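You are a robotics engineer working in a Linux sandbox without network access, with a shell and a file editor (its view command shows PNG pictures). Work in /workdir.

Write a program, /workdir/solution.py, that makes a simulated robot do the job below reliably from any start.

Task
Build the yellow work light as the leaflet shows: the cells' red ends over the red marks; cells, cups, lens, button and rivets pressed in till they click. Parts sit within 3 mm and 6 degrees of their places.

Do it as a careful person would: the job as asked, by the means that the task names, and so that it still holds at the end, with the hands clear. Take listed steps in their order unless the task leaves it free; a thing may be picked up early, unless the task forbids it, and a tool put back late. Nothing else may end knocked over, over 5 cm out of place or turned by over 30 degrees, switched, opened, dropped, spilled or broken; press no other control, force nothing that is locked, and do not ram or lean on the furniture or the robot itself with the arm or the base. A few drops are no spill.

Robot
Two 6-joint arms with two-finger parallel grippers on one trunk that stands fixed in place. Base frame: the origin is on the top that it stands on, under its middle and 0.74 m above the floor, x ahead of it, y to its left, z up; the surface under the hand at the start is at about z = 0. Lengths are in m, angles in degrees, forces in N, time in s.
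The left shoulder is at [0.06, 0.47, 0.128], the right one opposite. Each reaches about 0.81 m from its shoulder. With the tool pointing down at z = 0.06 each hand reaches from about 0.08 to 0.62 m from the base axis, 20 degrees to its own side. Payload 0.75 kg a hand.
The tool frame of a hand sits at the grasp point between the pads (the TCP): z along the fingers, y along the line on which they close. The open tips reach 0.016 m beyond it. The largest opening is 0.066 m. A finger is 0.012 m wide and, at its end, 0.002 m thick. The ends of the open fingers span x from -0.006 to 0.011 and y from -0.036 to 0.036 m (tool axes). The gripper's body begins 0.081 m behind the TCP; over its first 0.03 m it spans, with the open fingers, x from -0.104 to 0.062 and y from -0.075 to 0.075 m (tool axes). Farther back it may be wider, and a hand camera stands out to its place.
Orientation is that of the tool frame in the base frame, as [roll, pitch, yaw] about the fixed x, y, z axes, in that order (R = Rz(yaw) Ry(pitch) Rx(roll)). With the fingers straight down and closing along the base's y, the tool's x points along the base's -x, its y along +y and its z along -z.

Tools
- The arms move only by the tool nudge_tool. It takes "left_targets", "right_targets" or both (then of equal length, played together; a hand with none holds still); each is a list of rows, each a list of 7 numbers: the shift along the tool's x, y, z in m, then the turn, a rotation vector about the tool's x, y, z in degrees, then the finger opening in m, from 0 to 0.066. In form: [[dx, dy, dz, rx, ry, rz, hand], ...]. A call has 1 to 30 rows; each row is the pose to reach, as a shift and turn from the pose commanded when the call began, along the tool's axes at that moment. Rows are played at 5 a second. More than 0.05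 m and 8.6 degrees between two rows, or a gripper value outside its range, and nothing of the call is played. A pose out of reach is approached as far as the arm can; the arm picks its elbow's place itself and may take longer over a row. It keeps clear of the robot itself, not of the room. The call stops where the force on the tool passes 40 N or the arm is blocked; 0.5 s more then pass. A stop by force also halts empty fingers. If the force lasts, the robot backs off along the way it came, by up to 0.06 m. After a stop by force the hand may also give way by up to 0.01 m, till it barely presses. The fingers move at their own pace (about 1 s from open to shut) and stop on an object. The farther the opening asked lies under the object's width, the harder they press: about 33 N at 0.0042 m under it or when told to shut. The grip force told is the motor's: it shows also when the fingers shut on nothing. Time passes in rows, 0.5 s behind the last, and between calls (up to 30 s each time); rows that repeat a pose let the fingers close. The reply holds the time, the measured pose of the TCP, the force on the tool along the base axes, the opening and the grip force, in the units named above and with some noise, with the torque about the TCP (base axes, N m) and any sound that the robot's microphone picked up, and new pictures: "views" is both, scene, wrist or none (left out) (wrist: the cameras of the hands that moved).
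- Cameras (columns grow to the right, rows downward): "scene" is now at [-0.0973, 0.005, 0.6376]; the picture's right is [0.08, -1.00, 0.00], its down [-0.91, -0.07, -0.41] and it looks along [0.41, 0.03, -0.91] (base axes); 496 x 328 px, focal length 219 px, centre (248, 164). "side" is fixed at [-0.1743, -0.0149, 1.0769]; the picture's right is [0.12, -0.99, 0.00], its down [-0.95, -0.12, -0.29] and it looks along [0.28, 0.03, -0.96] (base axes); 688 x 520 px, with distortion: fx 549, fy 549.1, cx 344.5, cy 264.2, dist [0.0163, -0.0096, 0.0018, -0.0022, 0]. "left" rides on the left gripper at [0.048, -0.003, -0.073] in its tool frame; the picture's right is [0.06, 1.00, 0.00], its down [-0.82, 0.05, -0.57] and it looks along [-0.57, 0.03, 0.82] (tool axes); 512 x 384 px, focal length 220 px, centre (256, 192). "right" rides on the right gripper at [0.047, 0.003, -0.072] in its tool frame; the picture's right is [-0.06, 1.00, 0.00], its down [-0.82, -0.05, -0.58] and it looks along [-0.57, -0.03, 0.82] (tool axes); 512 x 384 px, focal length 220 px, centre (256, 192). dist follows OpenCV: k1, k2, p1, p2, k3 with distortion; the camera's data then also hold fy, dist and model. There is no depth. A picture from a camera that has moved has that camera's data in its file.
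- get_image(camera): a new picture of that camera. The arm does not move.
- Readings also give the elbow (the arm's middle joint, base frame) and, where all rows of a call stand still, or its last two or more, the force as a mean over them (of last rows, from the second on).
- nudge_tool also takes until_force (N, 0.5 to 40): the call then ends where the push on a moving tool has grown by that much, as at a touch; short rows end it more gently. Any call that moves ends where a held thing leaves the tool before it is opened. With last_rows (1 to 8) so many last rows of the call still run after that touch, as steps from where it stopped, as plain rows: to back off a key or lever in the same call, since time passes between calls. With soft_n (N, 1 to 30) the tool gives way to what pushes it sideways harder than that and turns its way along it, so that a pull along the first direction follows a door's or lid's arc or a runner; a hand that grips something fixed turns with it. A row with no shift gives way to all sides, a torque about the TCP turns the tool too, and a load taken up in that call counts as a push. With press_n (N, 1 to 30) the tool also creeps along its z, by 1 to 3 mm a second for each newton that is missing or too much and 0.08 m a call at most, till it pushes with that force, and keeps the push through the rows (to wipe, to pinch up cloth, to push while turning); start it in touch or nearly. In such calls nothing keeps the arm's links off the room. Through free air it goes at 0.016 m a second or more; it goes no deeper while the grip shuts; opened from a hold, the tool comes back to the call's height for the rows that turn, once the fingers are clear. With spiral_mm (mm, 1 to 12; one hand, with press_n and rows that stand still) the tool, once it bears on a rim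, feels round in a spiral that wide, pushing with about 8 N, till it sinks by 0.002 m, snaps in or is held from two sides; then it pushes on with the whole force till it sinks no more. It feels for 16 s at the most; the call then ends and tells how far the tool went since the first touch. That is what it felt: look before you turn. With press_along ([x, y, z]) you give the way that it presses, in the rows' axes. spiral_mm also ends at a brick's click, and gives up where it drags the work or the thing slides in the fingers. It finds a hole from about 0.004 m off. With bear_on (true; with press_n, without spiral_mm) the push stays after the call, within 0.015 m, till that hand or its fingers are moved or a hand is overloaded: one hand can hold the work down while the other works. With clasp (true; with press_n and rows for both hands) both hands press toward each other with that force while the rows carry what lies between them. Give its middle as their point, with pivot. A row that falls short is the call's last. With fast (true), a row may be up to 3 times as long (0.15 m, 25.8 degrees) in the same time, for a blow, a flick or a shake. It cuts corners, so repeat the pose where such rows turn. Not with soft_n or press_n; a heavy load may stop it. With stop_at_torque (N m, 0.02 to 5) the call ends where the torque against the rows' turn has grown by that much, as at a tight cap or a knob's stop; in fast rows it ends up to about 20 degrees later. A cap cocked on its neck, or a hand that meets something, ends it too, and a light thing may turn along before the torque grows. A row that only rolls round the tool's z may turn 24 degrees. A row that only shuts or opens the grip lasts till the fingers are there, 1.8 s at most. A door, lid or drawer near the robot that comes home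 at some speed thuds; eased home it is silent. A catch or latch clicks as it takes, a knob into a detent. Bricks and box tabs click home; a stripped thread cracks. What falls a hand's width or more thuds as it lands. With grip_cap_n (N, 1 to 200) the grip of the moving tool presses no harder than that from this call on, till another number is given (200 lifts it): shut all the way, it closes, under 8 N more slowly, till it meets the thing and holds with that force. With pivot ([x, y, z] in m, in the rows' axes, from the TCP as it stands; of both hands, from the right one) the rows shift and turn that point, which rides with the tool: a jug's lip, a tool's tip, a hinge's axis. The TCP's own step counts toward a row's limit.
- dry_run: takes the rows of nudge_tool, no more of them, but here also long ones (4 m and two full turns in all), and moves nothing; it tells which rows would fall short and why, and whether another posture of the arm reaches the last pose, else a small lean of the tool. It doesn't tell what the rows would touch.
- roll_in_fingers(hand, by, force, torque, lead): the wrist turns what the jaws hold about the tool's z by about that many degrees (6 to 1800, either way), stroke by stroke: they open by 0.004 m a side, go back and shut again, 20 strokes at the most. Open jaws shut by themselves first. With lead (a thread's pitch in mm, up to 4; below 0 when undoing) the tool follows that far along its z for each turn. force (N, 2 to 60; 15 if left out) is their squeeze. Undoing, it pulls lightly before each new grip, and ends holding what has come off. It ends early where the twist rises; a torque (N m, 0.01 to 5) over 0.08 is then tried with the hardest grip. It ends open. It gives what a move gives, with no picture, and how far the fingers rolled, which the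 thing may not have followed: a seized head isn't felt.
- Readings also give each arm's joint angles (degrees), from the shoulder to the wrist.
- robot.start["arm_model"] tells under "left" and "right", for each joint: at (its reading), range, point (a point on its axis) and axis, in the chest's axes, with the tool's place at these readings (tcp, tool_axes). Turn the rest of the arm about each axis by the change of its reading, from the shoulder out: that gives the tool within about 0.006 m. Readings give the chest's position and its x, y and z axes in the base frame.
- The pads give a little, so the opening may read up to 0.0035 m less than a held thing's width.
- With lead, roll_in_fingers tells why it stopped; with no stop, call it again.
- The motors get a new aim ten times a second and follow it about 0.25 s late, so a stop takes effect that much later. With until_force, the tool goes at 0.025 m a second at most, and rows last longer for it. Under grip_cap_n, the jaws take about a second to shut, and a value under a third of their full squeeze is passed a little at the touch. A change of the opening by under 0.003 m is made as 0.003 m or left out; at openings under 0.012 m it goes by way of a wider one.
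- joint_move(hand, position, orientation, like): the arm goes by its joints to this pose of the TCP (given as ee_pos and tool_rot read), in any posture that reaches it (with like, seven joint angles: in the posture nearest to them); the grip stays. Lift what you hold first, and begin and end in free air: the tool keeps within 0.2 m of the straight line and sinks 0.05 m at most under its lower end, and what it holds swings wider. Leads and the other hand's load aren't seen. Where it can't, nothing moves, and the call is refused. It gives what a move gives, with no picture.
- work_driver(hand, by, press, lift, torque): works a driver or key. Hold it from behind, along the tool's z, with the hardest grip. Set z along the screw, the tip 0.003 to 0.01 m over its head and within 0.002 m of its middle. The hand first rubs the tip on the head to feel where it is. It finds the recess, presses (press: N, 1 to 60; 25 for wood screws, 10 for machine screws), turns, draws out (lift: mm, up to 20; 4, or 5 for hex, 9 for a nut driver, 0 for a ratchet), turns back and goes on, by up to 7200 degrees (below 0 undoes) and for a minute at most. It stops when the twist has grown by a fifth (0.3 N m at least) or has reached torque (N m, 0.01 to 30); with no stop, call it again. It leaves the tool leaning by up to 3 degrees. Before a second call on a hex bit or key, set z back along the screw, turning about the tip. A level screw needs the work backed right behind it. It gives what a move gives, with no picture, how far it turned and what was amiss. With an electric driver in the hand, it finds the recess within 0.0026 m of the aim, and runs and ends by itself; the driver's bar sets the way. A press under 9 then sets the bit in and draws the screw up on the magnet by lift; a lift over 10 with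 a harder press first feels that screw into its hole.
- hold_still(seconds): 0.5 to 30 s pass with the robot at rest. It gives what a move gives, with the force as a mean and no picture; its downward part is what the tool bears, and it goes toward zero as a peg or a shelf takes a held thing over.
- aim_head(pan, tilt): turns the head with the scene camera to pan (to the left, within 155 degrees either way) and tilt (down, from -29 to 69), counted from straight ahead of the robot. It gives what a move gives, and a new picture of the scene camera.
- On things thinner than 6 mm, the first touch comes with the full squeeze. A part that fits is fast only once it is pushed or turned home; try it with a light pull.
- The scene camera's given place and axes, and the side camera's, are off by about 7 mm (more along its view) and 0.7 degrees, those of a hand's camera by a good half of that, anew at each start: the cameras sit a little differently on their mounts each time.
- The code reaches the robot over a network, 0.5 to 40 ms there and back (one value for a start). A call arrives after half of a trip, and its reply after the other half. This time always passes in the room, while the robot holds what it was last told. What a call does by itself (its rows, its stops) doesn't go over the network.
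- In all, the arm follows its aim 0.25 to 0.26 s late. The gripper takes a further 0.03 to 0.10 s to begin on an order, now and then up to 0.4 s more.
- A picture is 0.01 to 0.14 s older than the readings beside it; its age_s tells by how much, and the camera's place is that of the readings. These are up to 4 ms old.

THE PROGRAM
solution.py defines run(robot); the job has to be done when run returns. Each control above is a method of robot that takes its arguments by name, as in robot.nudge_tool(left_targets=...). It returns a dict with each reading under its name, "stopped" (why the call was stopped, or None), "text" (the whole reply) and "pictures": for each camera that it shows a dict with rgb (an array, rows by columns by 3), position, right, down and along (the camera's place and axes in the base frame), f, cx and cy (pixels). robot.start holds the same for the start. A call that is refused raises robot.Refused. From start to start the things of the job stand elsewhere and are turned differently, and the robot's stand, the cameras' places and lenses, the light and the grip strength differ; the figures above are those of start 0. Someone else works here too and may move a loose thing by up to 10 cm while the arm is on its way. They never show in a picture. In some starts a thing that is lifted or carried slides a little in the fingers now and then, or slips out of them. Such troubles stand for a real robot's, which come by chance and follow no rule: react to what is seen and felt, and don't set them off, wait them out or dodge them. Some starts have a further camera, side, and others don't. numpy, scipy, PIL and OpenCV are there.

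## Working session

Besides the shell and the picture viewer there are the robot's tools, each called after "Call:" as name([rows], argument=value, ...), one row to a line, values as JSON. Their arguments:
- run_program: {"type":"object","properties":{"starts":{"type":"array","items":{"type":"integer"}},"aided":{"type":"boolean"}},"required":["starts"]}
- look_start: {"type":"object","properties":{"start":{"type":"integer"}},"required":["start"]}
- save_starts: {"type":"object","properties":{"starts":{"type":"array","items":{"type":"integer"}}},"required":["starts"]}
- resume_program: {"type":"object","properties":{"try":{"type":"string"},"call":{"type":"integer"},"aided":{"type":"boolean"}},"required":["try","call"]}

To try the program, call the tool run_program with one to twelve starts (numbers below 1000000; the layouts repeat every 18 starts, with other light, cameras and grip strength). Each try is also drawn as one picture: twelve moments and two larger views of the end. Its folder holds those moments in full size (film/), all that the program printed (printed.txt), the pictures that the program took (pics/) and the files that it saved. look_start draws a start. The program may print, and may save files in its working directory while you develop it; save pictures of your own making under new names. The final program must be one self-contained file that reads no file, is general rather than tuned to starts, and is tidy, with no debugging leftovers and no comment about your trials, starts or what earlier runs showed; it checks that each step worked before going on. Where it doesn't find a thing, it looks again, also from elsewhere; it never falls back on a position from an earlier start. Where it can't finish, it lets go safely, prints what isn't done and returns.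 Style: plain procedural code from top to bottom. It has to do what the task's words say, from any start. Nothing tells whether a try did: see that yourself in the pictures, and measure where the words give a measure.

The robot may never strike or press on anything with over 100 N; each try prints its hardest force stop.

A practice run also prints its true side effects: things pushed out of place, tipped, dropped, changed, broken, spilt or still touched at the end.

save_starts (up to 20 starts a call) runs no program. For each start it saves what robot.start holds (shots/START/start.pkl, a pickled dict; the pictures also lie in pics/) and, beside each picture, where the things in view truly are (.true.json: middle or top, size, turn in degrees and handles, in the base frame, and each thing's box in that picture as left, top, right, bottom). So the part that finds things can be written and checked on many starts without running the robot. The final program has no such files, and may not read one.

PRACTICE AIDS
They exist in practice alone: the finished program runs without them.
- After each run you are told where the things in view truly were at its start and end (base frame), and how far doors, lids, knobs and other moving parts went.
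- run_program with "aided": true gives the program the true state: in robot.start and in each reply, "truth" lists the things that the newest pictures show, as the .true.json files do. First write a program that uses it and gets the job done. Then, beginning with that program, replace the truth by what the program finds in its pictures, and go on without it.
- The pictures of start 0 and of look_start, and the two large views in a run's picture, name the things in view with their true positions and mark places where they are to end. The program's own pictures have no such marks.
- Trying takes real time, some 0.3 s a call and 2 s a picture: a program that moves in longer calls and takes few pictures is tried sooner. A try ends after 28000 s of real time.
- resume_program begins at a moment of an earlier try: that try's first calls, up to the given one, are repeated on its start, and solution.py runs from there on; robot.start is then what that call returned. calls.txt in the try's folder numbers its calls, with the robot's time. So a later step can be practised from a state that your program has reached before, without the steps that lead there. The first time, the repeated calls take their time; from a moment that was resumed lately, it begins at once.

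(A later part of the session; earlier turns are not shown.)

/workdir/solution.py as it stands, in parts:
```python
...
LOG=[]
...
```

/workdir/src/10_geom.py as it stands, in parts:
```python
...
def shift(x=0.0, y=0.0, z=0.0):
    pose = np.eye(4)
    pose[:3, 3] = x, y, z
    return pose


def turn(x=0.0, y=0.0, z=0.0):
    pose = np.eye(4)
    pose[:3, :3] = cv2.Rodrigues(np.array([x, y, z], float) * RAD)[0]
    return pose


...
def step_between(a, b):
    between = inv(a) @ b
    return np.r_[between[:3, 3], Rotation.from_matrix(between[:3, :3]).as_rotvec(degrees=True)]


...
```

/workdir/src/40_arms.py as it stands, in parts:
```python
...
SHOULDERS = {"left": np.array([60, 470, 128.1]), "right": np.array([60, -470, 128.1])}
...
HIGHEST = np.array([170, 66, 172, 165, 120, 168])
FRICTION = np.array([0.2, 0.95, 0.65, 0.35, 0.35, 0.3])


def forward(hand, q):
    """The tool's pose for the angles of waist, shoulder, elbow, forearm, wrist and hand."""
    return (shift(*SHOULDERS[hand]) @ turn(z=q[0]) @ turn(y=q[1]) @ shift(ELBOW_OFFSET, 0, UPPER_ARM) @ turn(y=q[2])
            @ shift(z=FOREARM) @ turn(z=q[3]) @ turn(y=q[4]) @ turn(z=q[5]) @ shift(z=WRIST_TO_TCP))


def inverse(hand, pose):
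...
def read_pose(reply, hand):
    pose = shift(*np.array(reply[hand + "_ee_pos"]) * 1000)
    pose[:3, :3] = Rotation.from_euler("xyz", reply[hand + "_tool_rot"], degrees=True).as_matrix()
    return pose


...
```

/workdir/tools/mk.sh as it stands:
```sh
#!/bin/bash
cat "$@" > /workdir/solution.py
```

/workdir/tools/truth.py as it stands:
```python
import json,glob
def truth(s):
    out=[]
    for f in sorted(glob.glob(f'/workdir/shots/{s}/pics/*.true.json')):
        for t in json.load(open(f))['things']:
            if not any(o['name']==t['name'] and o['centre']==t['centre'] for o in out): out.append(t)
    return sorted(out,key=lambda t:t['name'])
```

```bash
cd /workdir && cat tools/pfit.py; cat exp/rect.py; ls v | head -80; python3 - <<'E'
import sys; sys.path.insert(0,'tools')
from truth import *
for t in truth(0): print(t['name'],t['centre'],t['size'],t['yaw'],t.get('tilt'))
E
```

```text
from dev import *
from scipy.spatial import cKDTree
from truth import truth
def tpose(t):
    return flat(t['centre'][0]*1000,t['centre'][1]*1000,t['yaw'])
def wview(v,mask=True):
    return hview(v)
def _old(v,mask):
    view=make_view(v['pic'],given(v['pic']))
    if mask: dark_mask(view)
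    return view
def lock(view,solid,pose,radius=40,yaws=(0,),scales=(0,),spread=(10,10,8,3,3,5)):
    best=None
    for y in yaws:
      for dz in scales:
        s,p=slide(view,solid,shift(z=dz)@pose@turn(z=y),radius)
        r=refine(view,solid,p,belief(p,spread),reaches=(6,4,3,2.5,2,2))
        if best is None or r['count']>best['count']: best=r
    return best
def pfit(fn,P,free,items,sig=None,its=5,spread=(10,10,10,3,3,5),verbose=True):
    """items: list of dict(view,pose,prior)"""
    P=dict(P); P0=dict(P); sig=sig or {}
    for it in range(its):
        solid=fn(P); pert=[fn(dict(P,**{k:P[k]+0.01})) for k in free]
        H=np.diag([1/sig.get(k,3.0)**2 for k in free]); g=H@np.array([P0[k]-P[k] for k in free]); rs=[]
        for I in items:
            view=I['view']; r=refine(view,solid,I['pose'],I['prior'],reaches=(4,3,2.5,2) if it<2 else (2.5,2)); I['pose']=r['pose']; I['res']=r
            if 'lines' not in r: continue
            l0=outline(view,solid,r['pose']); seen=inv(view['pose'])@r['pose']
            px,nm,_=image_normals(view,seen,l0['edges']); off,sure=find_edges(view,l0,px,nm,4 if it<3 else 2.5)
            w=l0['weight']*sure/(1+(off/(2.0 if it<3 else 0.8))**2)**2
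            A=edge_slopes(view,seen,l0['edges'][:,:3],nm); B=np.zeros((len(px),len(free)))
            for j,s in enumerate(pert):
                l1=outline(view,s,r['pose']); d,i=cKDTree(l1['edges']).query(l0['edges'])
                B[:,j]=np.where(d<0.05,((project(view,apply(seen,l1['edges'][i,:3]))-px)*nm).sum(1)/0.01,0)
            AA=A.T@(A*w[:,None])+I['prior'][1]; AB=A.T@(B*w[:,None]); Ar=A.T@(w*off)+I['prior'][1]@step_between(r['pose'],I['prior'][0])
            H+=B.T@(B*w[:,None])-AB.T@np.linalg.solve(AA,AB); g+=B.T@(w*off)-AB.T@np.linalg.solve(AA,Ar)
            rs.append((r['score'],np.sqrt((w*off**2).sum()/w.sum())))
        d=np.linalg.solve(H,g)
        for k,x in zip(free,d): P[k]+=x
        if verbose: print(it,'score,rms',np.mean(rs,0),'maxstep',abs(d).max().round(2))
    sd=np.sqrt(np.diag(np.linalg.inv(H)))*0.4
    print(', '.join(f'{k}={P[k]:.2f}±{s:.2f}' for k,s in zip(free,sd)))
    return P
def crop(I,size=400,res=None,txt=''):
    view=I['view']; r=res or I['res']
    if 'lines' not in r: return np.zeros((size,size,3),np.uint8)
    px=project(view,apply(inv(view['pose'])@r['pose'],r['lines']['edges'][:,:3])); lo,hi=px.min(0)-8,px.max(0)+8
    s=size/max(hi-lo); lo=np.maximum(lo,0)
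    im=draw(view,r,s,(*lo,*hi),f"{txt} {r['score']:.2f}")
    return im[:size,:size]
def colours(items,solid):
    out={}
    for I in items:
        r=I['res']; view=I['view']
        if 'lines' not in r: continue
        px,nm,_=image_normals(view,inv(view['pose'])@r['pose'],r['lines']['edges'])
        for key,s in(('inner',-2.5),('outer',2.5)):
            f=sample(view['features'],px+s*nm); o=sample(view['open'],px+s*nm)>0.99
            for k in set(r['lines'][key]): out.setdefault(SURFACES[k],[]).append(f[(r['lines'][key]==k)&o])
    for k,v in out.items():
        v=np.vstack(v)
        if len(v)<5: continue
        q=np.percentile(v,[10,50,90],axis=0); print(f'{k:8s} n={len(v):5d} med',q[1],'p10',q[0],'p90',q[2])
from types import SimpleNamespace as N
def pack(ims,out,width=1600):
    ims=[np.rot90(i) if i.shape[0]>1.3*i.shape[1] else i for i in ims]; x=y=h=0; M=np.zeros((4000,width,3),np.uint8)
    for i in ims:
        if x+i.shape[1]>width: x=0; y+=h; h=0
        M[y:y+i.shape[0],x:x+i.shape[1]]=i[:,:width]; x+=i.shape[1]; h=max(h,i.shape[0])
    cv2.imwrite(out,M[:y+h])
def gather(fn,P,name,sets,near=None,post=np.eye(4),yaws=(-3,0,3),radius=40,spread=(20,20,20,5,5,5)):
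    items=[]
    for run,ids,st in sets:
        V=load(run)
        for i in ids:
            view=wview(V[i]); best=None
            for t in [t for t in truth(st) if name in t['name']]:
                p=apply(inv(view['pose']),np.array(t['centre'])*1000); px=project(view,p)
                if p[2]<30 or not(0<px[0]<512 and 0<px[1]<384): continue
                r=lock(view,fn(P),tpose(t)@post,radius,yaws,(-8,0,8))
                if best is None or r['count']>best['count']: best=r
            if best: items.append(dict(view=view,pose=best['pose'],prior=belief(best['pose'],spread),res=best))
    return items
import sys; sys.path.insert(0,'/workdir/tools')
from pfit import *
def rect(pic,k=0.6):
    view=make_view(pic,given(pic)); view['rgb']=np.float32(pic['rgb'])
    x,y=np.meshgrid(np.arange(800,-200,-1/k),np.arange(750,-750,-1/k),indexing='ij'); P=apply(inv(view['pose']),np.dstack([x,y,0*x])); px=np.float32(project(view,P))
    im=cv2.remap(np.ascontiguousarray(pic['rgb'][:,:,::-1]),px,None,cv2.INTER_CUBIC)
    for X in range(-100,800,100):
        for Y in range(-700,800,100): cv2.circle(im,(int((750-Y)*k),int((800-X)*k)),1 if X or Y else 3,(0,0,255),-1)
    return im
if __name__=='__main__':
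    ims=[]
    for d,i in(('006_start1',0),('006_start8',0),('006_start13',0),('008_start2',3)):
        L=[r for t,r in pickle.load(open(f'runs/{d}/log.pkl','rb')) if t=='head']; p=L[i]['pictures']['scene']; print(p['position'],p['along'],p['f'],p['rgb'].shape); ims.append(rect(p))
    mont(ims,'v/a.png',2)
a.png
b.png
c.png
d.png
bar lens [0.432, 0.115, 0.006] [0.142, 0.036, 0.011] 61.0 0
beam cup [0.428, -0.112, 0.008] [0.03, 0.029, 0.016] -114.0 0
beam cup [0.475, -0.359, 0.008] [0.03, 0.029, 0.016] -175.0 0
beam cup [0.193, -0.353, 0.008] [0.03, 0.029, 0.016] 179.0 0
beam cup [0.051, -0.259, 0.008] [0.03, 0.029, 0.016] -10.0 0
lamp strip [0.297, -0.383, 0.006] [0.144, 0.048, 0.012] 84.0 0
lithium cell [0.161, 0.041, 0.009] [0.065, 0.018, 0.018] -40.0 0
lithium cell [0.086, 0.139, 0.009] [0.065, 0.018, 0.018] 151.0 0
push rivet [0.086, 0.344, 0.006] [0.012, 0.012, 0.023] 54.0 90
push rivet [0.336, 0.332, 0.006] [0.012, 0.012, 0.023] -4.0 90
push rivet [0.316, 0.141, 0.006] [0.012, 0.012, 0.023] -116.0 90
push rivet [0.329, 0.151, 0.006] [0.012, 0.012, 0.023] 24.0 90
rubber button [0.384, 0.225, 0.009] [0.016, 0.016, 0.018] 130.0 0
switch board [0.17, 0.152, 0.012] [0.028, 0.04, 0.024] -168.0 0
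work light back [0.325, -0.036, 0.022] [0.21, 0.056, 0.045] -90.0 0
work light front [0.378, -0.296, 0.017] [0.21, 0.056, 0.034] -93.0 0
```

View /workdir/start0/pics/000_side.png

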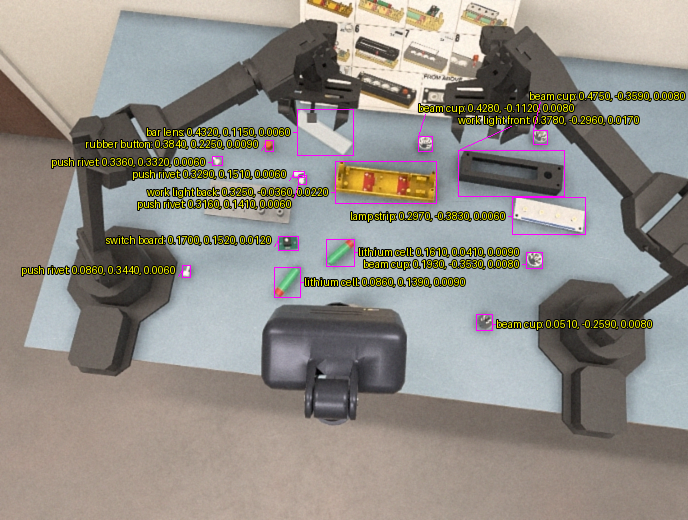

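```bash
cd /workdir && python3 exp/rect.py
```

```text
[-0.1  -0.    0.64] [ 0.41 -0.   -0.91] 196.5 (328, 496, 3)
[-0.1  -0.    0.64] [ 0.41  0.   -0.91] 201.3 (328, 496, 3)
[-0.1  -0.    0.64] [ 0.41  0.   -0.91] 238.4 (328, 496, 3)
[-0.07  0.    0.67] [ 0.77  0.   -0.64] 187.8 (328, 496, 3)
```

View /workdir/v/a.png

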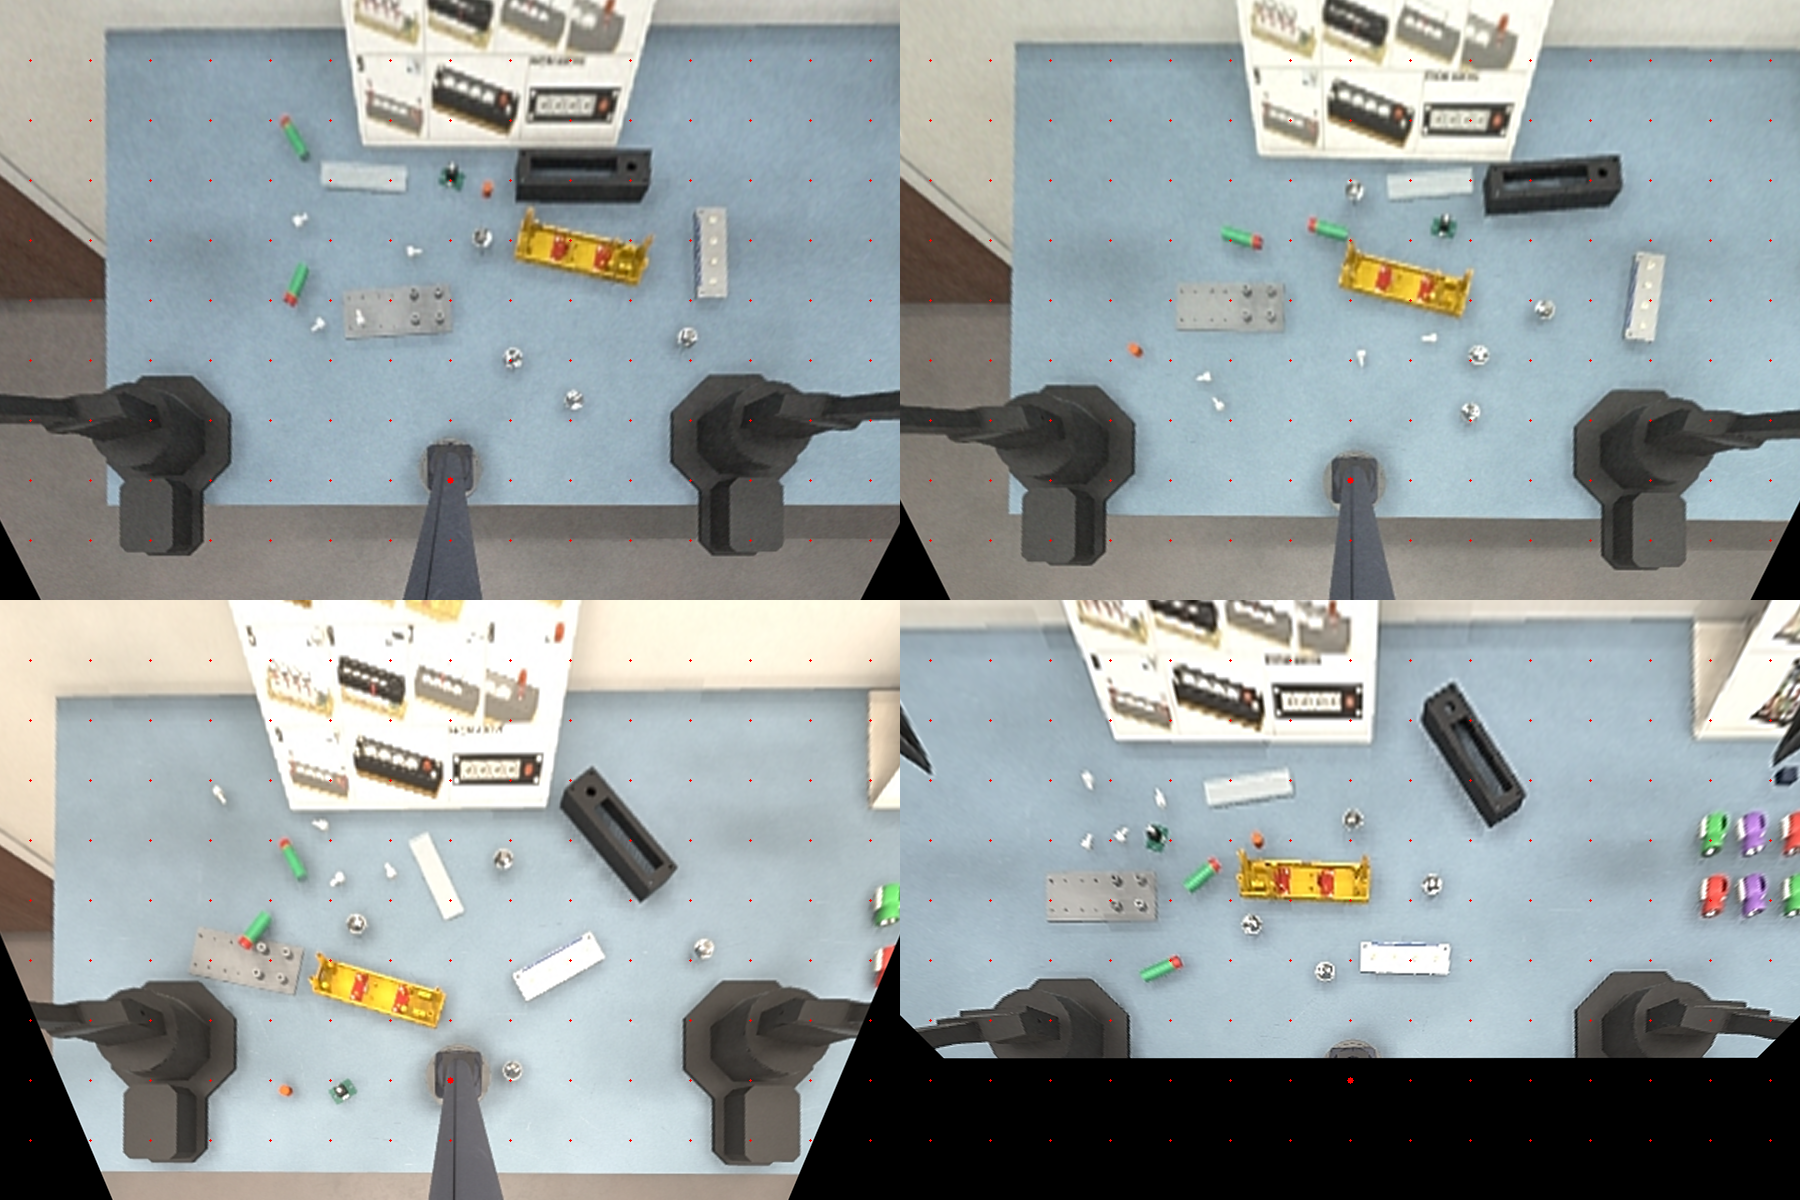

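```bash
cd /workdir && python3 - <<'E'
s=open('src/40_arms.py').read()
s=s.replace("FRICTION = np.array([0.2, 0.95, 0.65, 0.35, 0.35, 0.3])\n","""
# A joint comes to rest short of its aim: by LAG after a move down, and within SLACK of that after
# any other. Under load it yields by GIVE degrees for each N m.
LAG = np.array([0.0, 0.45, 0.35, 0.1, -0.2, 0.0])
SLACK = np.array([0.45, 1.6, 0.9, 0.5, 0.6, 0.5])
GIVE = 1 / np.array([3.0, 5.8, 6.0, 1.4, 1.4, 0.7])
""")
s=s.rstrip()+'''


def take_readings(job, reply):
    for hand, arm in job["arms"].items():
        arm["joints"] = inverse(hand, read_pose(reply, hand))
        arm["opening"] = reply[hand + "_opening"] * 1000
        arm["force"] = np.array(reply.get(hand + "_mean force", reply[hand + "_force"]))
    return reply


def rows_for(arm, aims):
    start = forward(arm["hand"], arm["aim"])
    steps = [step_between(start, forward(arm["hand"], aim)) for aim in aims]
    return {arm["hand"] + "_targets": [[*(step[:3] / 1000).tolist(), *step[3:].tolist(), arm["grip"] / 1000] for step in steps]}


def play(job, arm, aims, **options):
    """Sends the arm through aims for its joints, one to a row, till the last or till it is stopped."""
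    for part in np.array_split(np.array(aims), -(-len(aims) // 22)):
        reply = take_readings(job, job["robot"].nudge_tool(**rows_for(arm, part), **options))
        arm["aim"] = arm["joints"] if reply["stopped"] else part[-1]
        if reply["stopped"]:
            break
    return reply


def glide(hand, way, easing=0.4, pace=1.0):
    """Spaces rows along a way of joint angles, so that the arm starts and ends gently."""
    way = np.vstack([np.linspace(a, b, int(abs(b - a).max() / 4) + 2)[:-1] for a, b in zip(way, way[1:])] + [way[-1]])
    poses = [forward(hand, q) for q in way]
    steps = np.array([step_between(a, b) for a, b in zip(poses, poses[1:])])
    lengths = np.r_[0, np.cumsum(np.maximum(np.linalg.norm(steps[:, :3], axis=1) / 44, np.linalg.norm(steps[:, 3:], axis=1) / 7.6))]
    marks = [0.0]
    while len(marks) == 1 or marks[-1] < lengths[-1]:
        marks.append(marks[-1] + min(pace, 0.4 + marks[-1], easing * (lengths[-1] - marks[-1] + easing / 8)))
    return list(np.array([np.interp(marks[1:], lengths, joint) for joint in way.T]).T)
'''
open('src/40_arms.py','w').write(s)
E
cat > exp/e7.py <<'E'
import pickle
def run(robot):
    job={'robot':robot,'arms':{h:dict(hand=h,offsets=np.zeros(6),grip=66) for h in SHOULDERS}}; take_readings(job,robot.start); LOG=[('start',robot.start)]
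    for h,arm in job['arms'].items():
        arm['aim']=arm['joints']
        play(job,arm,glide(h,[arm['aim'],inverse(h,shift(290,SHOULDERS[h][1]*1.06,260)@turn(y=180))],0.7))
    for pan,tilt in((0,66),(20,60),(-20,60)):
        LOG.append(('head',robot.aim_head(pan=pan,tilt=tilt)))
    pickle.dump(LOG,open('log.pkl','wb'))
E
tools/mk.sh src/10_geom.py src/40_arms.py exp/e7.py; python3 - <<'E'
exec(open('/workdir/solution.py').read())
np.set_printoptions(precision=2,suppress=True)
a=inverse('right',shift(240,0,100)@turn(y=180)); b=inverse('right',shift(240,0,80)@turn(y=180))
for e in(.4,.7): print([round(forward('right',q)[2,3],1) for q in glide('right',[a,b],e)])
b=inverse('right',shift(290,-500,260)@turn(y=180))
for e in(.4,.7): print([round(forward('right',q)[1,3],1) for q in glide('right',[a,b],e)])
print(glide('right',[a,a]))
E
```

```text
[np.float64(91.1), np.float64(85.8), np.float64(82.6), np.float64(80.7), np.float64(80.0)]
[np.float64(83.3), np.float64(80.0)]
[np.float64(-10.3), np.float64(-32.3), np.float64(-62.7), np.float64(-95.9), np.float64(-131.8), np.float64(-170.1), np.float64(-210.1), np.float64(-251.6), np.float64(-293.9), np.float64(-336.3), np.float64(-378.0), np.float64(-418.0), np.float64(-454.7), np.float64(-474.8), np.float64(-485.9), np.float64(-492.4), np.float64(-496.1), np.float64(-498.2), np.float64(-499.5), np.float64(-500.0)]
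[np.float64(-10.3), np.float64(-32.3), np.float64(-62.7), np.float64(-95.9), np.float64(-131.8), np.float64(-170.1), np.float64(-210.1), np.float64(-251.6), np.float64(-293.9), np.float64(-336.3), np.float64(-378.0), np.float64(-418.0), np.float64(-455.0), np.float64(-487.8), np.float64(-498.2), np.float64(-500.0)]
[array([69.04, 31.61, 68.49, -0.  , 79.9 , 69.04])]
```

Call:
run_program(starts=[18,19,20,21,22,23,24,25,26,27,28,29], aided=true)

```text
start 18: the program ran to its end; ended at 9 s after 5 calls; force stops 0; side effects: none; picture: runs/010_start18/film.png
truly, at the start (base frame, m): work light back middle [0.325, -0.036, 0.022], turned -90.0 degrees; switch board middle [0.17, 0.152, 0.012], turned -168.0 degrees; lamp strip middle [0.297, -0.383, 0.006], turned 84.0 degrees; work light front middle [0.378, -0.296, 0.017], turned -93.0 degrees; lithium cell middle [0.161, 0.041, 0.009], turned -40.0 degrees; lithium cell middle [0.086, 0.139, 0.009], turned 151.0 degrees; beam cup middle [0.428, -0.112, 0.008], turned -114.0 degrees; beam cup middle [0.475, -0.358, 0.008], turned -175.0 degrees; beam cup middle [0.193, -0.353, 0.008], turned 179.0 degrees; beam cup middle [0.051, -0.259, 0.008], turned -10.0 degrees; bar lens middle [0.432, 0.115, 0.006], turned 61.0 degrees; rubber button middle [0.384, 0.225, 0.009], turned 130.0 degrees; push rivet middle [0.086, 0.344, 0.006], turned 54.0 degrees; push rivet middle [0.336, 0.332, 0.006], turned -4.0 degrees; push rivet middle [0.316, 0.141, 0.006], turned -115.0 degrees; push rivet middle [0.328, 0.151, 0.006], turned 24.0 degrees
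truly, at the end (base frame, m): work light back middle [0.325, -0.036, 0.022], turned -90.0 degrees; switch board middle [0.17, 0.152, 0.012], turned -168.0 degrees; lamp strip middle [0.297, -0.383, 0.006], turned 84.0 degrees; work light front middle [0.378, -0.296, 0.017], turned -93.0 degrees; lithium cell middle [0.161, 0.041, 0.009], turned -40.0 degrees; lithium cell middle [0.086, 0.139, 0.009], turned 151.0 degrees; beam cup middle [0.428, -0.112, 0.008], turned -114.0 degrees; beam cup middle [0.475, -0.358, 0.008], turned -175.0 degrees; beam cup middle [0.193, -0.353, 0.008], turned 179.0 degrees; beam cup middle [0.051, -0.259, 0.008], turned -10.0 degrees; bar lens middle [0.432, 0.115, 0.006], turned 61.0 degrees; rubber button middle [0.384, 0.225, 0.009], turned 130.0 degrees; push rivet middle [0.086, 0.344, 0.006], turned 54.0 degrees; push rivet middle [0.336, 0.332, 0.006], turned -4.0 degrees; push rivet middle [0.316, 0.141, 0.006], turned -115.0 degrees; push rivet middle [0.328, 0.151, 0.006], turned 24.0 degrees

start 19: the program ran to its end; ended at 9 s after 5 calls; force stops 0; side effects: none; picture: runs/010_start19/film.png
truly, at the start (base frame, m): work light back middle [0.362, -0.215, 0.022], turned -103.0 degrees; switch board middle [0.493, -0.003, 0.012], turned -18.0 degrees; lamp strip middle [0.363, -0.432, 0.006], turned 1.0 degrees; work light front middle [0.48, -0.214, 0.017], turned -91.0 degrees; lithium cell middle [0.312, 0.254, 0.009], turned 157.0 degrees; lithium cell middle [0.551, 0.255, 0.009], turned 30.0 degrees; beam cup middle [0.187, -0.103, 0.008], turned -22.0 degrees; beam cup middle [0.384, -0.052, 0.008], turned -5.0 degrees; beam cup middle [0.22, -0.388, 0.008], turned 120.0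 degrees; beam cup middle [0.118, -0.204, 0.008], turned -44.0 degrees; bar lens middle [0.493, 0.144, 0.006], turned -94.0 degrees; rubber button middle [0.468, -0.062, 0.009], turned 13.0 degrees; push rivet middle [0.246, 0.22, 0.006], turned -169.0 degrees; push rivet middle [0.257, 0.149, 0.012], turned 16.0 degrees; push rivet middle [0.368, 0.059, 0.006], turned -150.0 degrees; push rivet middle [0.423, 0.247, 0.006], turned -113.0 degrees
truly, at the end (base frame, m): work light back middle [0.362, -0.215, 0.022], turned -103.0 degrees; switch board middle [0.493, -0.003, 0.012], turned -18.0 degrees; lamp strip middle [0.363, -0.432, 0.006], turned 1.0 degrees; work light front middle [0.48, -0.214, 0.017], turned -91.0 degrees; lithium cell middle [0.312, 0.254, 0.009], turned 157.0 degrees; lithium cell middle [0.551, 0.255, 0.009], turned 30.0 degrees; beam cup middle [0.187, -0.103, 0.008], turned -22.0 degrees; beam cup middle [0.384, -0.052, 0.008], turned -5.0 degrees; beam cup middle [0.22, -0.388, 0.008], turned 120.0 degrees; beam cup middle [0.118, -0.204, 0.008], turned -44.0 degrees; bar lens middle [0.493, 0.144, 0.006], turned -94.0 degrees; rubber button middle [0.468, -0.062, 0.009], turned 13.0 degrees; push rivet middle [0.246, 0.22, 0.006], turned -169.0 degrees; push rivet middle [0.257, 0.149, 0.012], turned 16.0 degrees; push rivet middle [0.368, 0.059, 0.006], turned -150.0 degrees; push rivet middle [0.423, 0.247, 0.006], turned -113.0 degrees

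start 20: the program ran to its end; ended at 9 s after 5 calls; force stops 0; side effects: none; picture: runs/010_start20/film.png
truly, at the start (base frame, m): work light back middle [0.316, 0.074, 0.022], turned 87.0 degrees; switch board middle [0.395, 0.318, 0.012], turned -108.0 degrees; lamp strip middle [0.189, -0.087, 0.006], turned -92.0 degrees; work light front middle [0.507, -0.199, 0.017], turned 32.0 degrees; lithium cell middle [0.176, 0.31, 0.009], turned -67.0 degrees; lithium cell middle [0.327, 0.242, 0.009], turned -50.0 degrees; beam cup middle [0.166, 0.043, 0.008], turned -5.0 degrees; beam cup middle [0.243, 0.16, 0.008], turned 149.0 degrees; beam cup middle [0.409, -0.005, 0.008], turned 141.0 degrees; beam cup middle [0.304, -0.132, 0.008], turned 138.0 degrees; bar lens middle [0.472, 0.166, 0.006], turned -82.0 degrees; rubber button middle [0.383, 0.15, 0.009], turned 132.0 degrees; push rivet middle [0.482, 0.426, 0.006], turned 137.0 degrees; push rivet middle [0.456, 0.31, 0.006], turned 67.0 degrees; push rivet middle [0.387, 0.429, 0.006], turned 43.0 degrees; push rivet middle [0.398, 0.372, 0.006], turned 24.0 degrees
truly, at the end (base frame, m): work light back middle [0.316, 0.074, 0.022], turned 87.0 degrees; switch board middle [0.395, 0.318, 0.012], turned -108.0 degrees; lamp strip middle [0.189, -0.087, 0.006], turned -92.0 degrees; work light front middle [0.507, -0.199, 0.017], turned 32.0 degrees; lithium cell middle [0.176, 0.31, 0.009], turned -67.0 degrees; lithium cell middle [0.327, 0.242, 0.009], turned -50.0 degrees; beam cup middle [0.166, 0.043, 0.008], turned -5.0 degrees; beam cup middle [0.243, 0.16, 0.008], turned 149.0 degrees; beam cup middle [0.409, -0.005, 0.008], turned 141.0 degrees; beam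 cup middle [0.304, -0.132, 0.008], turned 138.0 degrees; bar lens middle [0.472, 0.166, 0.006], turned -82.0 degrees; rubber button middle [0.383, 0.15, 0.009], turned 132.0 degrees; push rivet middle [0.482, 0.426, 0.006], turned 137.0 degrees; push rivet middle [0.456, 0.31, 0.006], turned 67.0 degrees; push rivet middle [0.387, 0.429, 0.006], turned 43.0 degrees; push rivet middle [0.398, 0.372, 0.006], turned 24.0 degrees

start 21: the program ran to its end; ended at 10 s after 5 calls; force stops 0; side effects: none; picture: runs/010_start21/film.png
truly, at the start (base frame, m): work light back middle [0.244, 0.138, 0.022], turned 4.0 degrees; switch board middle [0.471, 0.184, 0.012], turned 139.0 degrees; lamp strip middle [0.132, -0.164, 0.006], turned 141.0 degrees; work light front middle [0.372, -0.311, 0.017], turned -95.0 degrees; lithium cell middle [0.36, 0.509, 0.009], turned 9.0 degrees; lithium cell middle [0.292, 0.389, 0.012], turned 163.0 degrees; beam cup middle [0.394, 0.007, 0.008], turned 61.0 degrees; beam cup middle [0.398, 0.099, 0.008], turned 42.0 degrees; beam cup middle [0.282, -0.092, 0.008], turned -140.0 degrees; beam cup middle [0.317, -0.018, 0.008], turned -71.0 degrees; bar lens middle [0.472, -0.084, 0.006], turned -104.0 degrees; rubber button middle [0.255, 0.023, 0.009], turned 75.0 degrees; push rivet middle [0.295, 0.046, 0.006], turned -160.0 degrees; push rivet middle [0.476, 0.233, 0.006], turned 58.0 degrees; push rivet middle [0.486, 0.092, 0.006], turned -10.0 degrees; push rivet middle [0.336, 0.231, 0.006], turned 41.0 degrees
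truly, at the end (base frame, m): work light back middle [0.244, 0.138, 0.022], turned 4.0 degrees; switch board middle [0.471, 0.184, 0.012], turned 139.0 degrees; lamp strip middle [0.132, -0.164, 0.006], turned 141.0 degrees; work light front middle [0.372, -0.311, 0.017], turned -95.0 degrees; lithium cell middle [0.36, 0.509, 0.009], turned 9.0 degrees; lithium cell middle [0.292, 0.389, 0.012], turned 163.0 degrees; beam cup middle [0.394, 0.007, 0.008], turned 61.0 degrees; beam cup middle [0.398, 0.099, 0.008], turned 42.0 degrees; beam cup middle [0.282, -0.092, 0.008], turned -140.0 degrees; beam cup middle [0.317, -0.018, 0.008], turned -71.0 degrees; bar lens middle [0.472, -0.084, 0.006], turned -104.0 degrees; rubber button middle [0.255, 0.023, 0.009], turned 75.0 degrees; push rivet middle [0.295, 0.046, 0.006], turned -160.0 degrees; push rivet middle [0.476, 0.233, 0.006], turned 58.0 degrees; push rivet middle [0.486, 0.092, 0.006], turned -10.0 degrees; push rivet middle [0.336, 0.231, 0.006], turned 41.0 degrees

start 22: the program ran to its end; ended at 10 s after 5 calls; force stops 0; side effects: none; picture: runs/010_start22/film.png
truly, at the start (base frame, m): work light back middle [0.272, 0.086, 0.022], turned -89.0 degrees; switch board middle [0.201, 0.191, 0.012], turned 70.0 degrees; lamp strip middle [0.155, -0.246, 0.006], turned -163.0 degrees; work light front middle [0.39, -0.155, 0.017], turned 104.0 degrees; lithium cell middle [0.403, 0.228, 0.009], turned -175.0 degrees; lithium cell middle [0.396, 0.48, 0.009], turned -28.0 degrees; beam cup middle [0.355, 0.146, 0.008], turned -16.0 degrees; beam cup middle [0.301, -0.098, 0.008], turned -68.0 degrees; beam cup middle [0.116, 0.077, 0.008], turned 122.0 degrees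; beam cup middle [0.305, -0.348, 0.008], turned -168.0 degrees; bar lens middle [0.409, 0.075, 0.006], turned -89.0 degrees; rubber button middle [0.216, 0.434, 0.009], turned -98.0 degrees; push rivet middle [0.198, 0.238, 0.006], turned 60.0 degrees; push rivet middle [0.428, 0.429, 0.006], turned -29.0 degrees; push rivet middle [0.2, 0.077, 0.006], turned -121.0 degrees; push rivet middle [0.102, 0.274, 0.006], turned -154.0 degrees
truly, at the end (base frame, m): work light back middle [0.272, 0.086, 0.022], turned -89.0 degrees; switch board middle [0.201, 0.191, 0.012], turned 70.0 degrees; lamp strip middle [0.155, -0.246, 0.006], turned -163.0 degrees; work light front middle [0.39, -0.155, 0.017], turned 104.0 degrees; lithium cell middle [0.403, 0.228, 0.009], turned -175.0 degrees; lithium cell middle [0.396, 0.48, 0.009], turned -28.0 degrees; beam cup middle [0.355, 0.146, 0.008], turned -16.0 degrees; beam cup middle [0.301, -0.098, 0.008], turned -68.0 degrees; beam cup middle [0.116, 0.077, 0.008], turned 122.0 degrees; beam cup middle [0.305, -0.348, 0.008], turned -168.0 degrees; bar lens middle [0.409, 0.075, 0.006], turned -89.0 degrees; rubber button middle [0.216, 0.434, 0.009], turned -98.0 degrees; push rivet middle [0.198, 0.238, 0.006], turned 60.0 degrees; push rivet middle [0.428, 0.429, 0.006], turned -29.0 degrees; push rivet middle [0.2, 0.077, 0.006], turned -121.0 degrees; push rivet middle [0.102, 0.274, 0.006], turned -154.0 degrees

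start 23: the program ran to its end; ended at 9 s after 5 calls; force stops 0; side effects: none; picture: runs/010_start23/film.png
truly, at the start (base frame, m): work light back middle [0.293, 0.061, 0.022], turned -94.0 degrees; switch board middle [0.197, 0.463, 0.012], turned -99.0 degrees; lamp strip middle [0.147, 0.064, 0.006], turned -96.0 degrees; work light front middle [0.389, -0.186, 0.017], turned -103.0 degrees; lithium cell middle [0.208, 0.153, 0.009], turned -89.0 degrees; lithium cell middle [0.377, 0.212, 0.009], turned -35.0 degrees; beam cup middle [0.182, -0.161, 0.008], turned -24.0 degrees; beam cup middle [0.518, -0.264, 0.008], turned -129.0 degrees; beam cup middle [0.208, -0.295, 0.008], turned 109.0 degrees; beam cup middle [0.283, -0.097, 0.008], turned -121.0 degrees; bar lens middle [0.4, 0.021, 0.006], turned 54.0 degrees; rubber button middle [0.474, 0.35, 0.009], turned 174.0 degrees; push rivet middle [0.085, 0.093, 0.006], turned 127.0 degrees; push rivet middle [0.423, 0.142, 0.006], turned -15.0 degrees; push rivet middle [0.441, 0.21, 0.006], turned -60.0 degrees; push rivet middle [0.121, 0.277, 0.006], turned -104.0 degrees
truly, at the end (base frame, m): work light back middle [0.293, 0.061, 0.022], turned -94.0 degrees; switch board middle [0.197, 0.463, 0.012], turned -99.0 degrees; lamp strip middle [0.147, 0.064, 0.006], turned -96.0 degrees; work light front middle [0.389, -0.186, 0.017], turned -103.0 degrees; lithium cell middle [0.208, 0.153, 0.009], turned -89.0 degrees; lithium cell middle [0.377, 0.212, 0.009], turned -35.0 degrees; beam cup middle [0.182, -0.161, 0.008], turned -24.0 degrees; beam cup middle [0.518, -0.264, 0.008], turned -129.0 degrees; beam cup middle [0.208, -0.295, 0.008], turned 109.0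 degrees; beam cup middle [0.283, -0.097, 0.008], turned -121.0 degrees; bar lens middle [0.4, 0.021, 0.006], turned 54.0 degrees; rubber button middle [0.474, 0.35, 0.009], turned 174.0 degrees; push rivet middle [0.085, 0.093, 0.006], turned 127.0 degrees; push rivet middle [0.423, 0.142, 0.006], turned -15.0 degrees; push rivet middle [0.441, 0.21, 0.006], turned -60.0 degrees; push rivet middle [0.121, 0.277, 0.006], turned -104.0 degrees

start 24: the program ran to its end; ended at 10 s after 5 calls; force stops 0; side effects: none; picture: runs/010_start24/film.png
truly, at the start (base frame, m): work light back middle [0.309, 0.009, 0.022], turned -50.0 degrees; switch board middle [0.474, 0.373, 0.012], turned 173.0 degrees; lamp strip middle [0.289, -0.254, 0.006], turned 149.0 degrees; work light front middle [0.485, -0.17, 0.017], turned 94.0 degrees; lithium cell middle [0.248, 0.436, 0.009], turned 168.0 degrees; lithium cell middle [0.136, 0.139, 0.009], turned 26.0 degrees; beam cup middle [0.392, -0.162, 0.008], turned -89.0 degrees; beam cup middle [0.134, -0.027, 0.008], turned 122.0 degrees; beam cup middle [0.401, -0.242, 0.008], turned -171.0 degrees; beam cup middle [0.449, -0.348, 0.008], turned 142.0 degrees; bar lens middle [0.473, 0.037, 0.006], turned 69.0 degrees; rubber button middle [0.289, 0.516, 0.009], turned 12.0 degrees; push rivet middle [0.448, 0.261, 0.006], turned 45.0 degrees; push rivet middle [0.49, 0.26, 0.006], turned 21.0 degrees; push rivet middle [0.459, 0.188, 0.006], turned 98.0 degrees; push rivet middle [0.328, 0.32, 0.012], turned 121.0 degrees
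truly, at the end (base frame, m): work light back middle [0.309, 0.009, 0.022], turned -50.0 degrees; switch board middle [0.474, 0.373, 0.012], turned 173.0 degrees; lamp strip middle [0.289, -0.254, 0.006], turned 149.0 degrees; work light front middle [0.485, -0.17, 0.017], turned 94.0 degrees; lithium cell middle [0.248, 0.436, 0.009], turned 168.0 degrees; lithium cell middle [0.136, 0.139, 0.009], turned 26.0 degrees; beam cup middle [0.392, -0.162, 0.008], turned -89.0 degrees; beam cup middle [0.134, -0.027, 0.008], turned 122.0 degrees; beam cup middle [0.401, -0.242, 0.008], turned -171.0 degrees; beam cup middle [0.449, -0.348, 0.008], turned 142.0 degrees; bar lens middle [0.473, 0.037, 0.006], turned 69.0 degrees; rubber button middle [0.289, 0.516, 0.009], turned 12.0 degrees; push rivet middle [0.448, 0.261, 0.006], turned 45.0 degrees; push rivet middle [0.49, 0.26, 0.006], turned 21.0 degrees; push rivet middle [0.459, 0.188, 0.006], turned 98.0 degrees; push rivet middle [0.328, 0.32, 0.012], turned 121.0 degrees

start 25: the program ran to its end; ended at 10 s after 5 calls; force stops 0; side effects: none; picture: runs/010_start25/film.png
truly, at the start (base frame, m): work light back middle [0.271, 0.1, 0.022], turned -79.0 degrees; switch board middle [0.214, 0.513, 0.012], turned -101.0 degrees; lamp strip middle [0.193, -0.239, 0.006], turned 79.0 degrees; work light front middle [0.337, -0.293, 0.017], turned -95.0 degrees; lithium cell middle [0.363, 0.368, 0.009], turned -86.0 degrees; lithium cell middle [0.123, 0.084, 0.009], turned 57.0 degrees; beam cup middle [0.143, -0.076, 0.008], turned 143.0 degrees; beam cup middle [0.18, 0.048, 0.008], turned 86.0 degrees; beam cup middle [0.193, 0.098, 0.008], turned 91.0 degrees; beam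 cup middle [0.241, -0.046, 0.008], turned -95.0 degrees; bar lens middle [0.434, 0.161, 0.006], turned 76.0 degrees; rubber button middle [0.052, 0.285, 0.009], turned -69.0 degrees; push rivet middle [0.317, 0.242, 0.006], turned 23.0 degrees; push rivet middle [0.218, 0.397, 0.012], turned -3.0 degrees; push rivet middle [0.123, 0.023, 0.006], turned 157.0 degrees; push rivet middle [0.413, 0.265, 0.006], turned 64.0 degrees
truly, at the end (base frame, m): work light back middle [0.271, 0.1, 0.022], turned -79.0 degrees; switch board middle [0.214, 0.513, 0.012], turned -101.0 degrees; lamp strip middle [0.193, -0.239, 0.006], turned 79.0 degrees; work light front middle [0.337, -0.293, 0.017], turned -95.0 degrees; lithium cell middle [0.363, 0.368, 0.009], turned -86.0 degrees; lithium cell middle [0.123, 0.084, 0.009], turned 57.0 degrees; beam cup middle [0.143, -0.076, 0.008], turned 143.0 degrees; beam cup middle [0.18, 0.048, 0.008], turned 86.0 degrees; beam cup middle [0.193, 0.098, 0.008], turned 91.0 degrees; beam cup middle [0.241, -0.046, 0.008], turned -95.0 degrees; bar lens middle [0.434, 0.161, 0.006], turned 76.0 degrees; rubber button middle [0.052, 0.285, 0.009], turned -69.0 degrees; push rivet middle [0.317, 0.242, 0.006], turned 23.0 degrees; push rivet middle [0.218, 0.397, 0.012], turned -3.0 degrees; push rivet middle [0.123, 0.023, 0.006], turned 157.0 degrees; push rivet middle [0.413, 0.265, 0.006], turned 64.0 degrees

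start 26: the program ran to its end; ended at 10 s after 5 calls; force stops 0; side effects: none; picture: runs/010_start26/film.png
truly, at the start (base frame, m): work light back middle [0.336, -0.081, 0.022], turned -104.0 degrees; switch board middle [0.436, -0.147, 0.012], turned -9.0 degrees; lamp strip middle [0.318, -0.482, 0.006], turned -7.0 degrees; work light front middle [0.494, -0.32, 0.017], turned -85.0 degrees; lithium cell middle [0.425, 0.046, 0.009], turned 74.0 degrees; lithium cell middle [0.41, 0.189, 0.009], turned -106.0 degrees; beam cup middle [0.485, 0.003, 0.008], turned -22.0 degrees; beam cup middle [0.119, -0.19, 0.008], turned -67.0 degrees; beam cup middle [0.291, -0.312, 0.008], turned 47.0 degrees; beam cup middle [0.215, -0.203, 0.008], turned -113.0 degrees; bar lens middle [0.506, -0.123, 0.006], turned 95.0 degrees; rubber button middle [0.221, 0.365, 0.009], turned 136.0 degrees; push rivet middle [0.178, 0.252, 0.006], turned 168.0 degrees; push rivet middle [0.246, -0.123, 0.006], turned 135.0 degrees; push rivet middle [0.212, -0.011, 0.006], turned 151.0 degrees; push rivet middle [0.136, 0.229, 0.006], turned 52.0 degrees
truly, at the end (base frame, m): work light back middle [0.336, -0.081, 0.022], turned -104.0 degrees; switch board middle [0.436, -0.147, 0.012], turned -9.0 degrees; lamp strip middle [0.318, -0.482, 0.006], turned -7.0 degrees; work light front middle [0.494, -0.32, 0.017], turned -85.0 degrees; lithium cell middle [0.425, 0.046, 0.009], turned 74.0 degrees; lithium cell middle [0.41, 0.189, 0.009], turned -106.0 degrees; beam cup middle [0.485, 0.003, 0.008], turned -22.0 degrees; beam cup middle [0.119, -0.19, 0.008], turned -67.0 degrees; beam cup middle [0.291, -0.312, 0.008], turned 47.0 degrees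; beam cup middle [0.215, -0.203, 0.008], turned -113.0 degrees; bar lens middle [0.506, -0.123, 0.006], turned 95.0 degrees; rubber button middle [0.221, 0.365, 0.009], turned 136.0 degrees; push rivet middle [0.178, 0.252, 0.006], turned 168.0 degrees; push rivet middle [0.246, -0.123, 0.006], turned 135.0 degrees; push rivet middle [0.212, -0.011, 0.006], turned 151.0 degrees; push rivet middle [0.136, 0.229, 0.006], turned 52.0 degrees

start 27: the program ran to its end; ended at 9 s after 5 calls; force stops 0; side effects: none; picture: runs/010_start27/film.png
truly, at the start (base frame, m): work light back middle [0.186, -0.089, 0.022], turned -84.0 degrees; switch board middle [0.022, 0.125, 0.012], turned 158.0 degrees; lamp strip middle [0.121, -0.301, 0.006], turned -152.0 degrees; work light front middle [0.316, -0.476, 0.017], turned 143.0 degrees; lithium cell middle [0.352, 0.326, 0.009], turned 54.0 degrees; lithium cell middle [0.06, 0.221, 0.009], turned 139.0 degrees; beam cup middle [0.335, -0.043, 0.008], turned -149.0 degrees; beam cup middle [0.295, -0.16, 0.008], turned -145.0 degrees; beam cup middle [0.064, -0.188, 0.008], turned 73.0 degrees; beam cup middle [0.491, -0.34, 0.008], turned -77.0 degrees; bar lens middle [0.39, 0.084, 0.006], turned -81.0 degrees; rubber button middle [0.283, -0.085, 0.009], turned 137.0 degrees; push rivet middle [0.252, 0.017, 0.006], turned 47.0 degrees; push rivet middle [0.352, -0.128, 0.006], turned 130.0 degrees; push rivet middle [0.101, -0.034, 0.006], turned 10.0 degrees; push rivet middle [0.281, 0.058, 0.006], turned 21.0 degrees
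truly, at the end (base frame, m): work light back middle [0.186, -0.089, 0.022], turned -84.0 degrees; switch board middle [0.022, 0.125, 0.012], turned 158.0 degrees; lamp strip middle [0.121, -0.301, 0.006], turned -152.0 degrees; work light front middle [0.316, -0.476, 0.017], turned 143.0 degrees; lithium cell middle [0.352, 0.326, 0.009], turned 54.0 degrees; lithium cell middle [0.06, 0.221, 0.009], turned 139.0 degrees; beam cup middle [0.335, -0.043, 0.008], turned -149.0 degrees; beam cup middle [0.295, -0.16, 0.008], turned -145.0 degrees; beam cup middle [0.064, -0.188, 0.008], turned 73.0 degrees; beam cup middle [0.491, -0.34, 0.008], turned -77.0 degrees; bar lens middle [0.39, 0.084, 0.006], turned -81.0 degrees; rubber button middle [0.283, -0.085, 0.009], turned 137.0 degrees; push rivet middle [0.252, 0.017, 0.006], turned 47.0 degrees; push rivet middle [0.352, -0.128, 0.006], turned 130.0 degrees; push rivet middle [0.101, -0.034, 0.006], turned 10.0 degrees; push rivet middle [0.281, 0.058, 0.006], turned 21.0 degrees

start 28: the program ran to its end; ended at 7 s after 5 calls; force stops 0; side effects: none; picture: runs/010_start28/film.png
truly, at the start (base frame, m): work light back middle [0.335, -0.045, 0.022], turned -93.0 degrees; switch board middle [0.464, 0.26, 0.012], turned -71.0 degrees; lamp strip middle [0.268, -0.268, 0.006], turned -167.0 degrees; work light front middle [0.442, -0.385, 0.017], turned 80.0 degrees; lithium cell middle [0.154, 0.342, 0.009], turned 174.0 degrees; lithium cell middle [0.199, -0.001, 0.009], turned -108.0 degrees; beam cup middle [0.265, -0.13, 0.008], turned -53.0 degrees; beam cup middle [0.402, -0.175, 0.008], turned 106.0 degrees; beam cup middle [0.562, -0.34, 0.008], turned -62.0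 degrees; beam cup middle [0.312, -0.394, 0.008], turned -140.0 degrees; bar lens middle [0.407, 0.089, 0.006], turned 85.0 degrees; rubber button middle [0.373, 0.191, 0.009], turned -77.0 degrees; push rivet middle [0.157, 0.062, 0.006], turned -137.0 degrees; push rivet middle [0.178, 0.16, 0.006], turned 166.0 degrees; push rivet middle [0.302, -0.189, 0.006], turned -135.0 degrees; push rivet middle [0.188, -0.173, 0.006], turned 143.0 degrees
truly, at the end (base frame, m): work light back middle [0.335, -0.045, 0.022], turned -93.0 degrees; switch board middle [0.464, 0.26, 0.012], turned -71.0 degrees; lamp strip middle [0.268, -0.268, 0.006], turned -167.0 degrees; work light front middle [0.442, -0.385, 0.017], turned 80.0 degrees; lithium cell middle [0.154, 0.342, 0.009], turned 174.0 degrees; lithium cell middle [0.199, -0.001, 0.009], turned -108.0 degrees; beam cup middle [0.265, -0.13, 0.008], turned -53.0 degrees; beam cup middle [0.402, -0.175, 0.008], turned 106.0 degrees; beam cup middle [0.562, -0.34, 0.008], turned -62.0 degrees; beam cup middle [0.312, -0.394, 0.008], turned -140.0 degrees; bar lens middle [0.407, 0.089, 0.006], turned 85.0 degrees; rubber button middle [0.373, 0.191, 0.009], turned -77.0 degrees; push rivet middle [0.157, 0.062, 0.006], turned -137.0 degrees; push rivet middle [0.178, 0.16, 0.006], turned 166.0 degrees; push rivet middle [0.302, -0.189, 0.006], turned -135.0 degrees; push rivet middle [0.188, -0.173, 0.006], turned 143.0 degrees

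start 29: the program ran to its end; ended at 9 s after 5 calls; force stops 0; side effects: none; picture: runs/010_start29/film.png
truly, at the start (base frame, m): work light back middle [0.338, -0.051, 0.022], turned -85.0 degrees; switch board middle [0.461, 0.311, 0.012], turned 123.0 degrees; lamp strip middle [0.186, -0.275, 0.006], turned 172.0 degrees; work light front middle [0.289, -0.452, 0.017], turned -143.0 degrees; lithium cell middle [0.401, 0.082, 0.009], turned 92.0 degrees; lithium cell middle [0.094, 0.266, 0.009], turned 34.0 degrees; beam cup middle [0.232, -0.004, 0.008], turned 4.0 degrees; beam cup middle [0.177, -0.031, 0.008], turned -150.0 degrees; beam cup middle [0.53, -0.405, 0.008], turned 71.0 degrees; beam cup middle [0.248, -0.151, 0.008], turned -26.0 degrees; bar lens middle [0.472, 0.067, 0.006], turned -87.0 degrees; rubber button middle [0.272, -0.036, 0.009], turned -96.0 degrees; push rivet middle [0.467, -0.093, 0.006], turned 72.0 degrees; push rivet middle [0.126, 0.033, 0.006], turned -105.0 degrees; push rivet middle [0.21, 0.102, 0.006], turned 142.0 degrees; push rivet middle [0.477, 0.2, 0.006], turned 55.0 degrees
truly, at the end (base frame, m): work light back middle [0.338, -0.051, 0.022], turned -85.0 degrees; switch board middle [0.461, 0.311, 0.012], turned 123.0 degrees; lamp strip middle [0.186, -0.275, 0.006], turned 172.0 degrees; work light front middle [0.289, -0.452, 0.017], turned -143.0 degrees; lithium cell middle [0.401, 0.082, 0.009], turned 92.0 degrees; lithium cell middle [0.094, 0.266, 0.009], turned 34.0 degrees; beam cup middle [0.232, -0.004, 0.008], turned 4.0 degrees; beam cup middle [0.177, -0.031, 0.008], turned -150.0 degrees; beam cup middle [0.53, -0.405, 0.008], turned 71.0 degrees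; beam cup middle [0.248, -0.151, 0.008], turned -26.0 degrees; bar lens middle [0.472, 0.067, 0.006], turned -87.0 degrees; rubber button middle [0.272, -0.036, 0.009], turned -96.0 degrees; push rivet middle [0.467, -0.093, 0.006], turned 72.0 degrees; push rivet middle [0.126, 0.033, 0.006], turned -105.0 degrees; push rivet middle [0.21, 0.102, 0.006], turned 142.0 degrees; push rivet middle [0.477, 0.2, 0.006], turned 55.0 degrees
```

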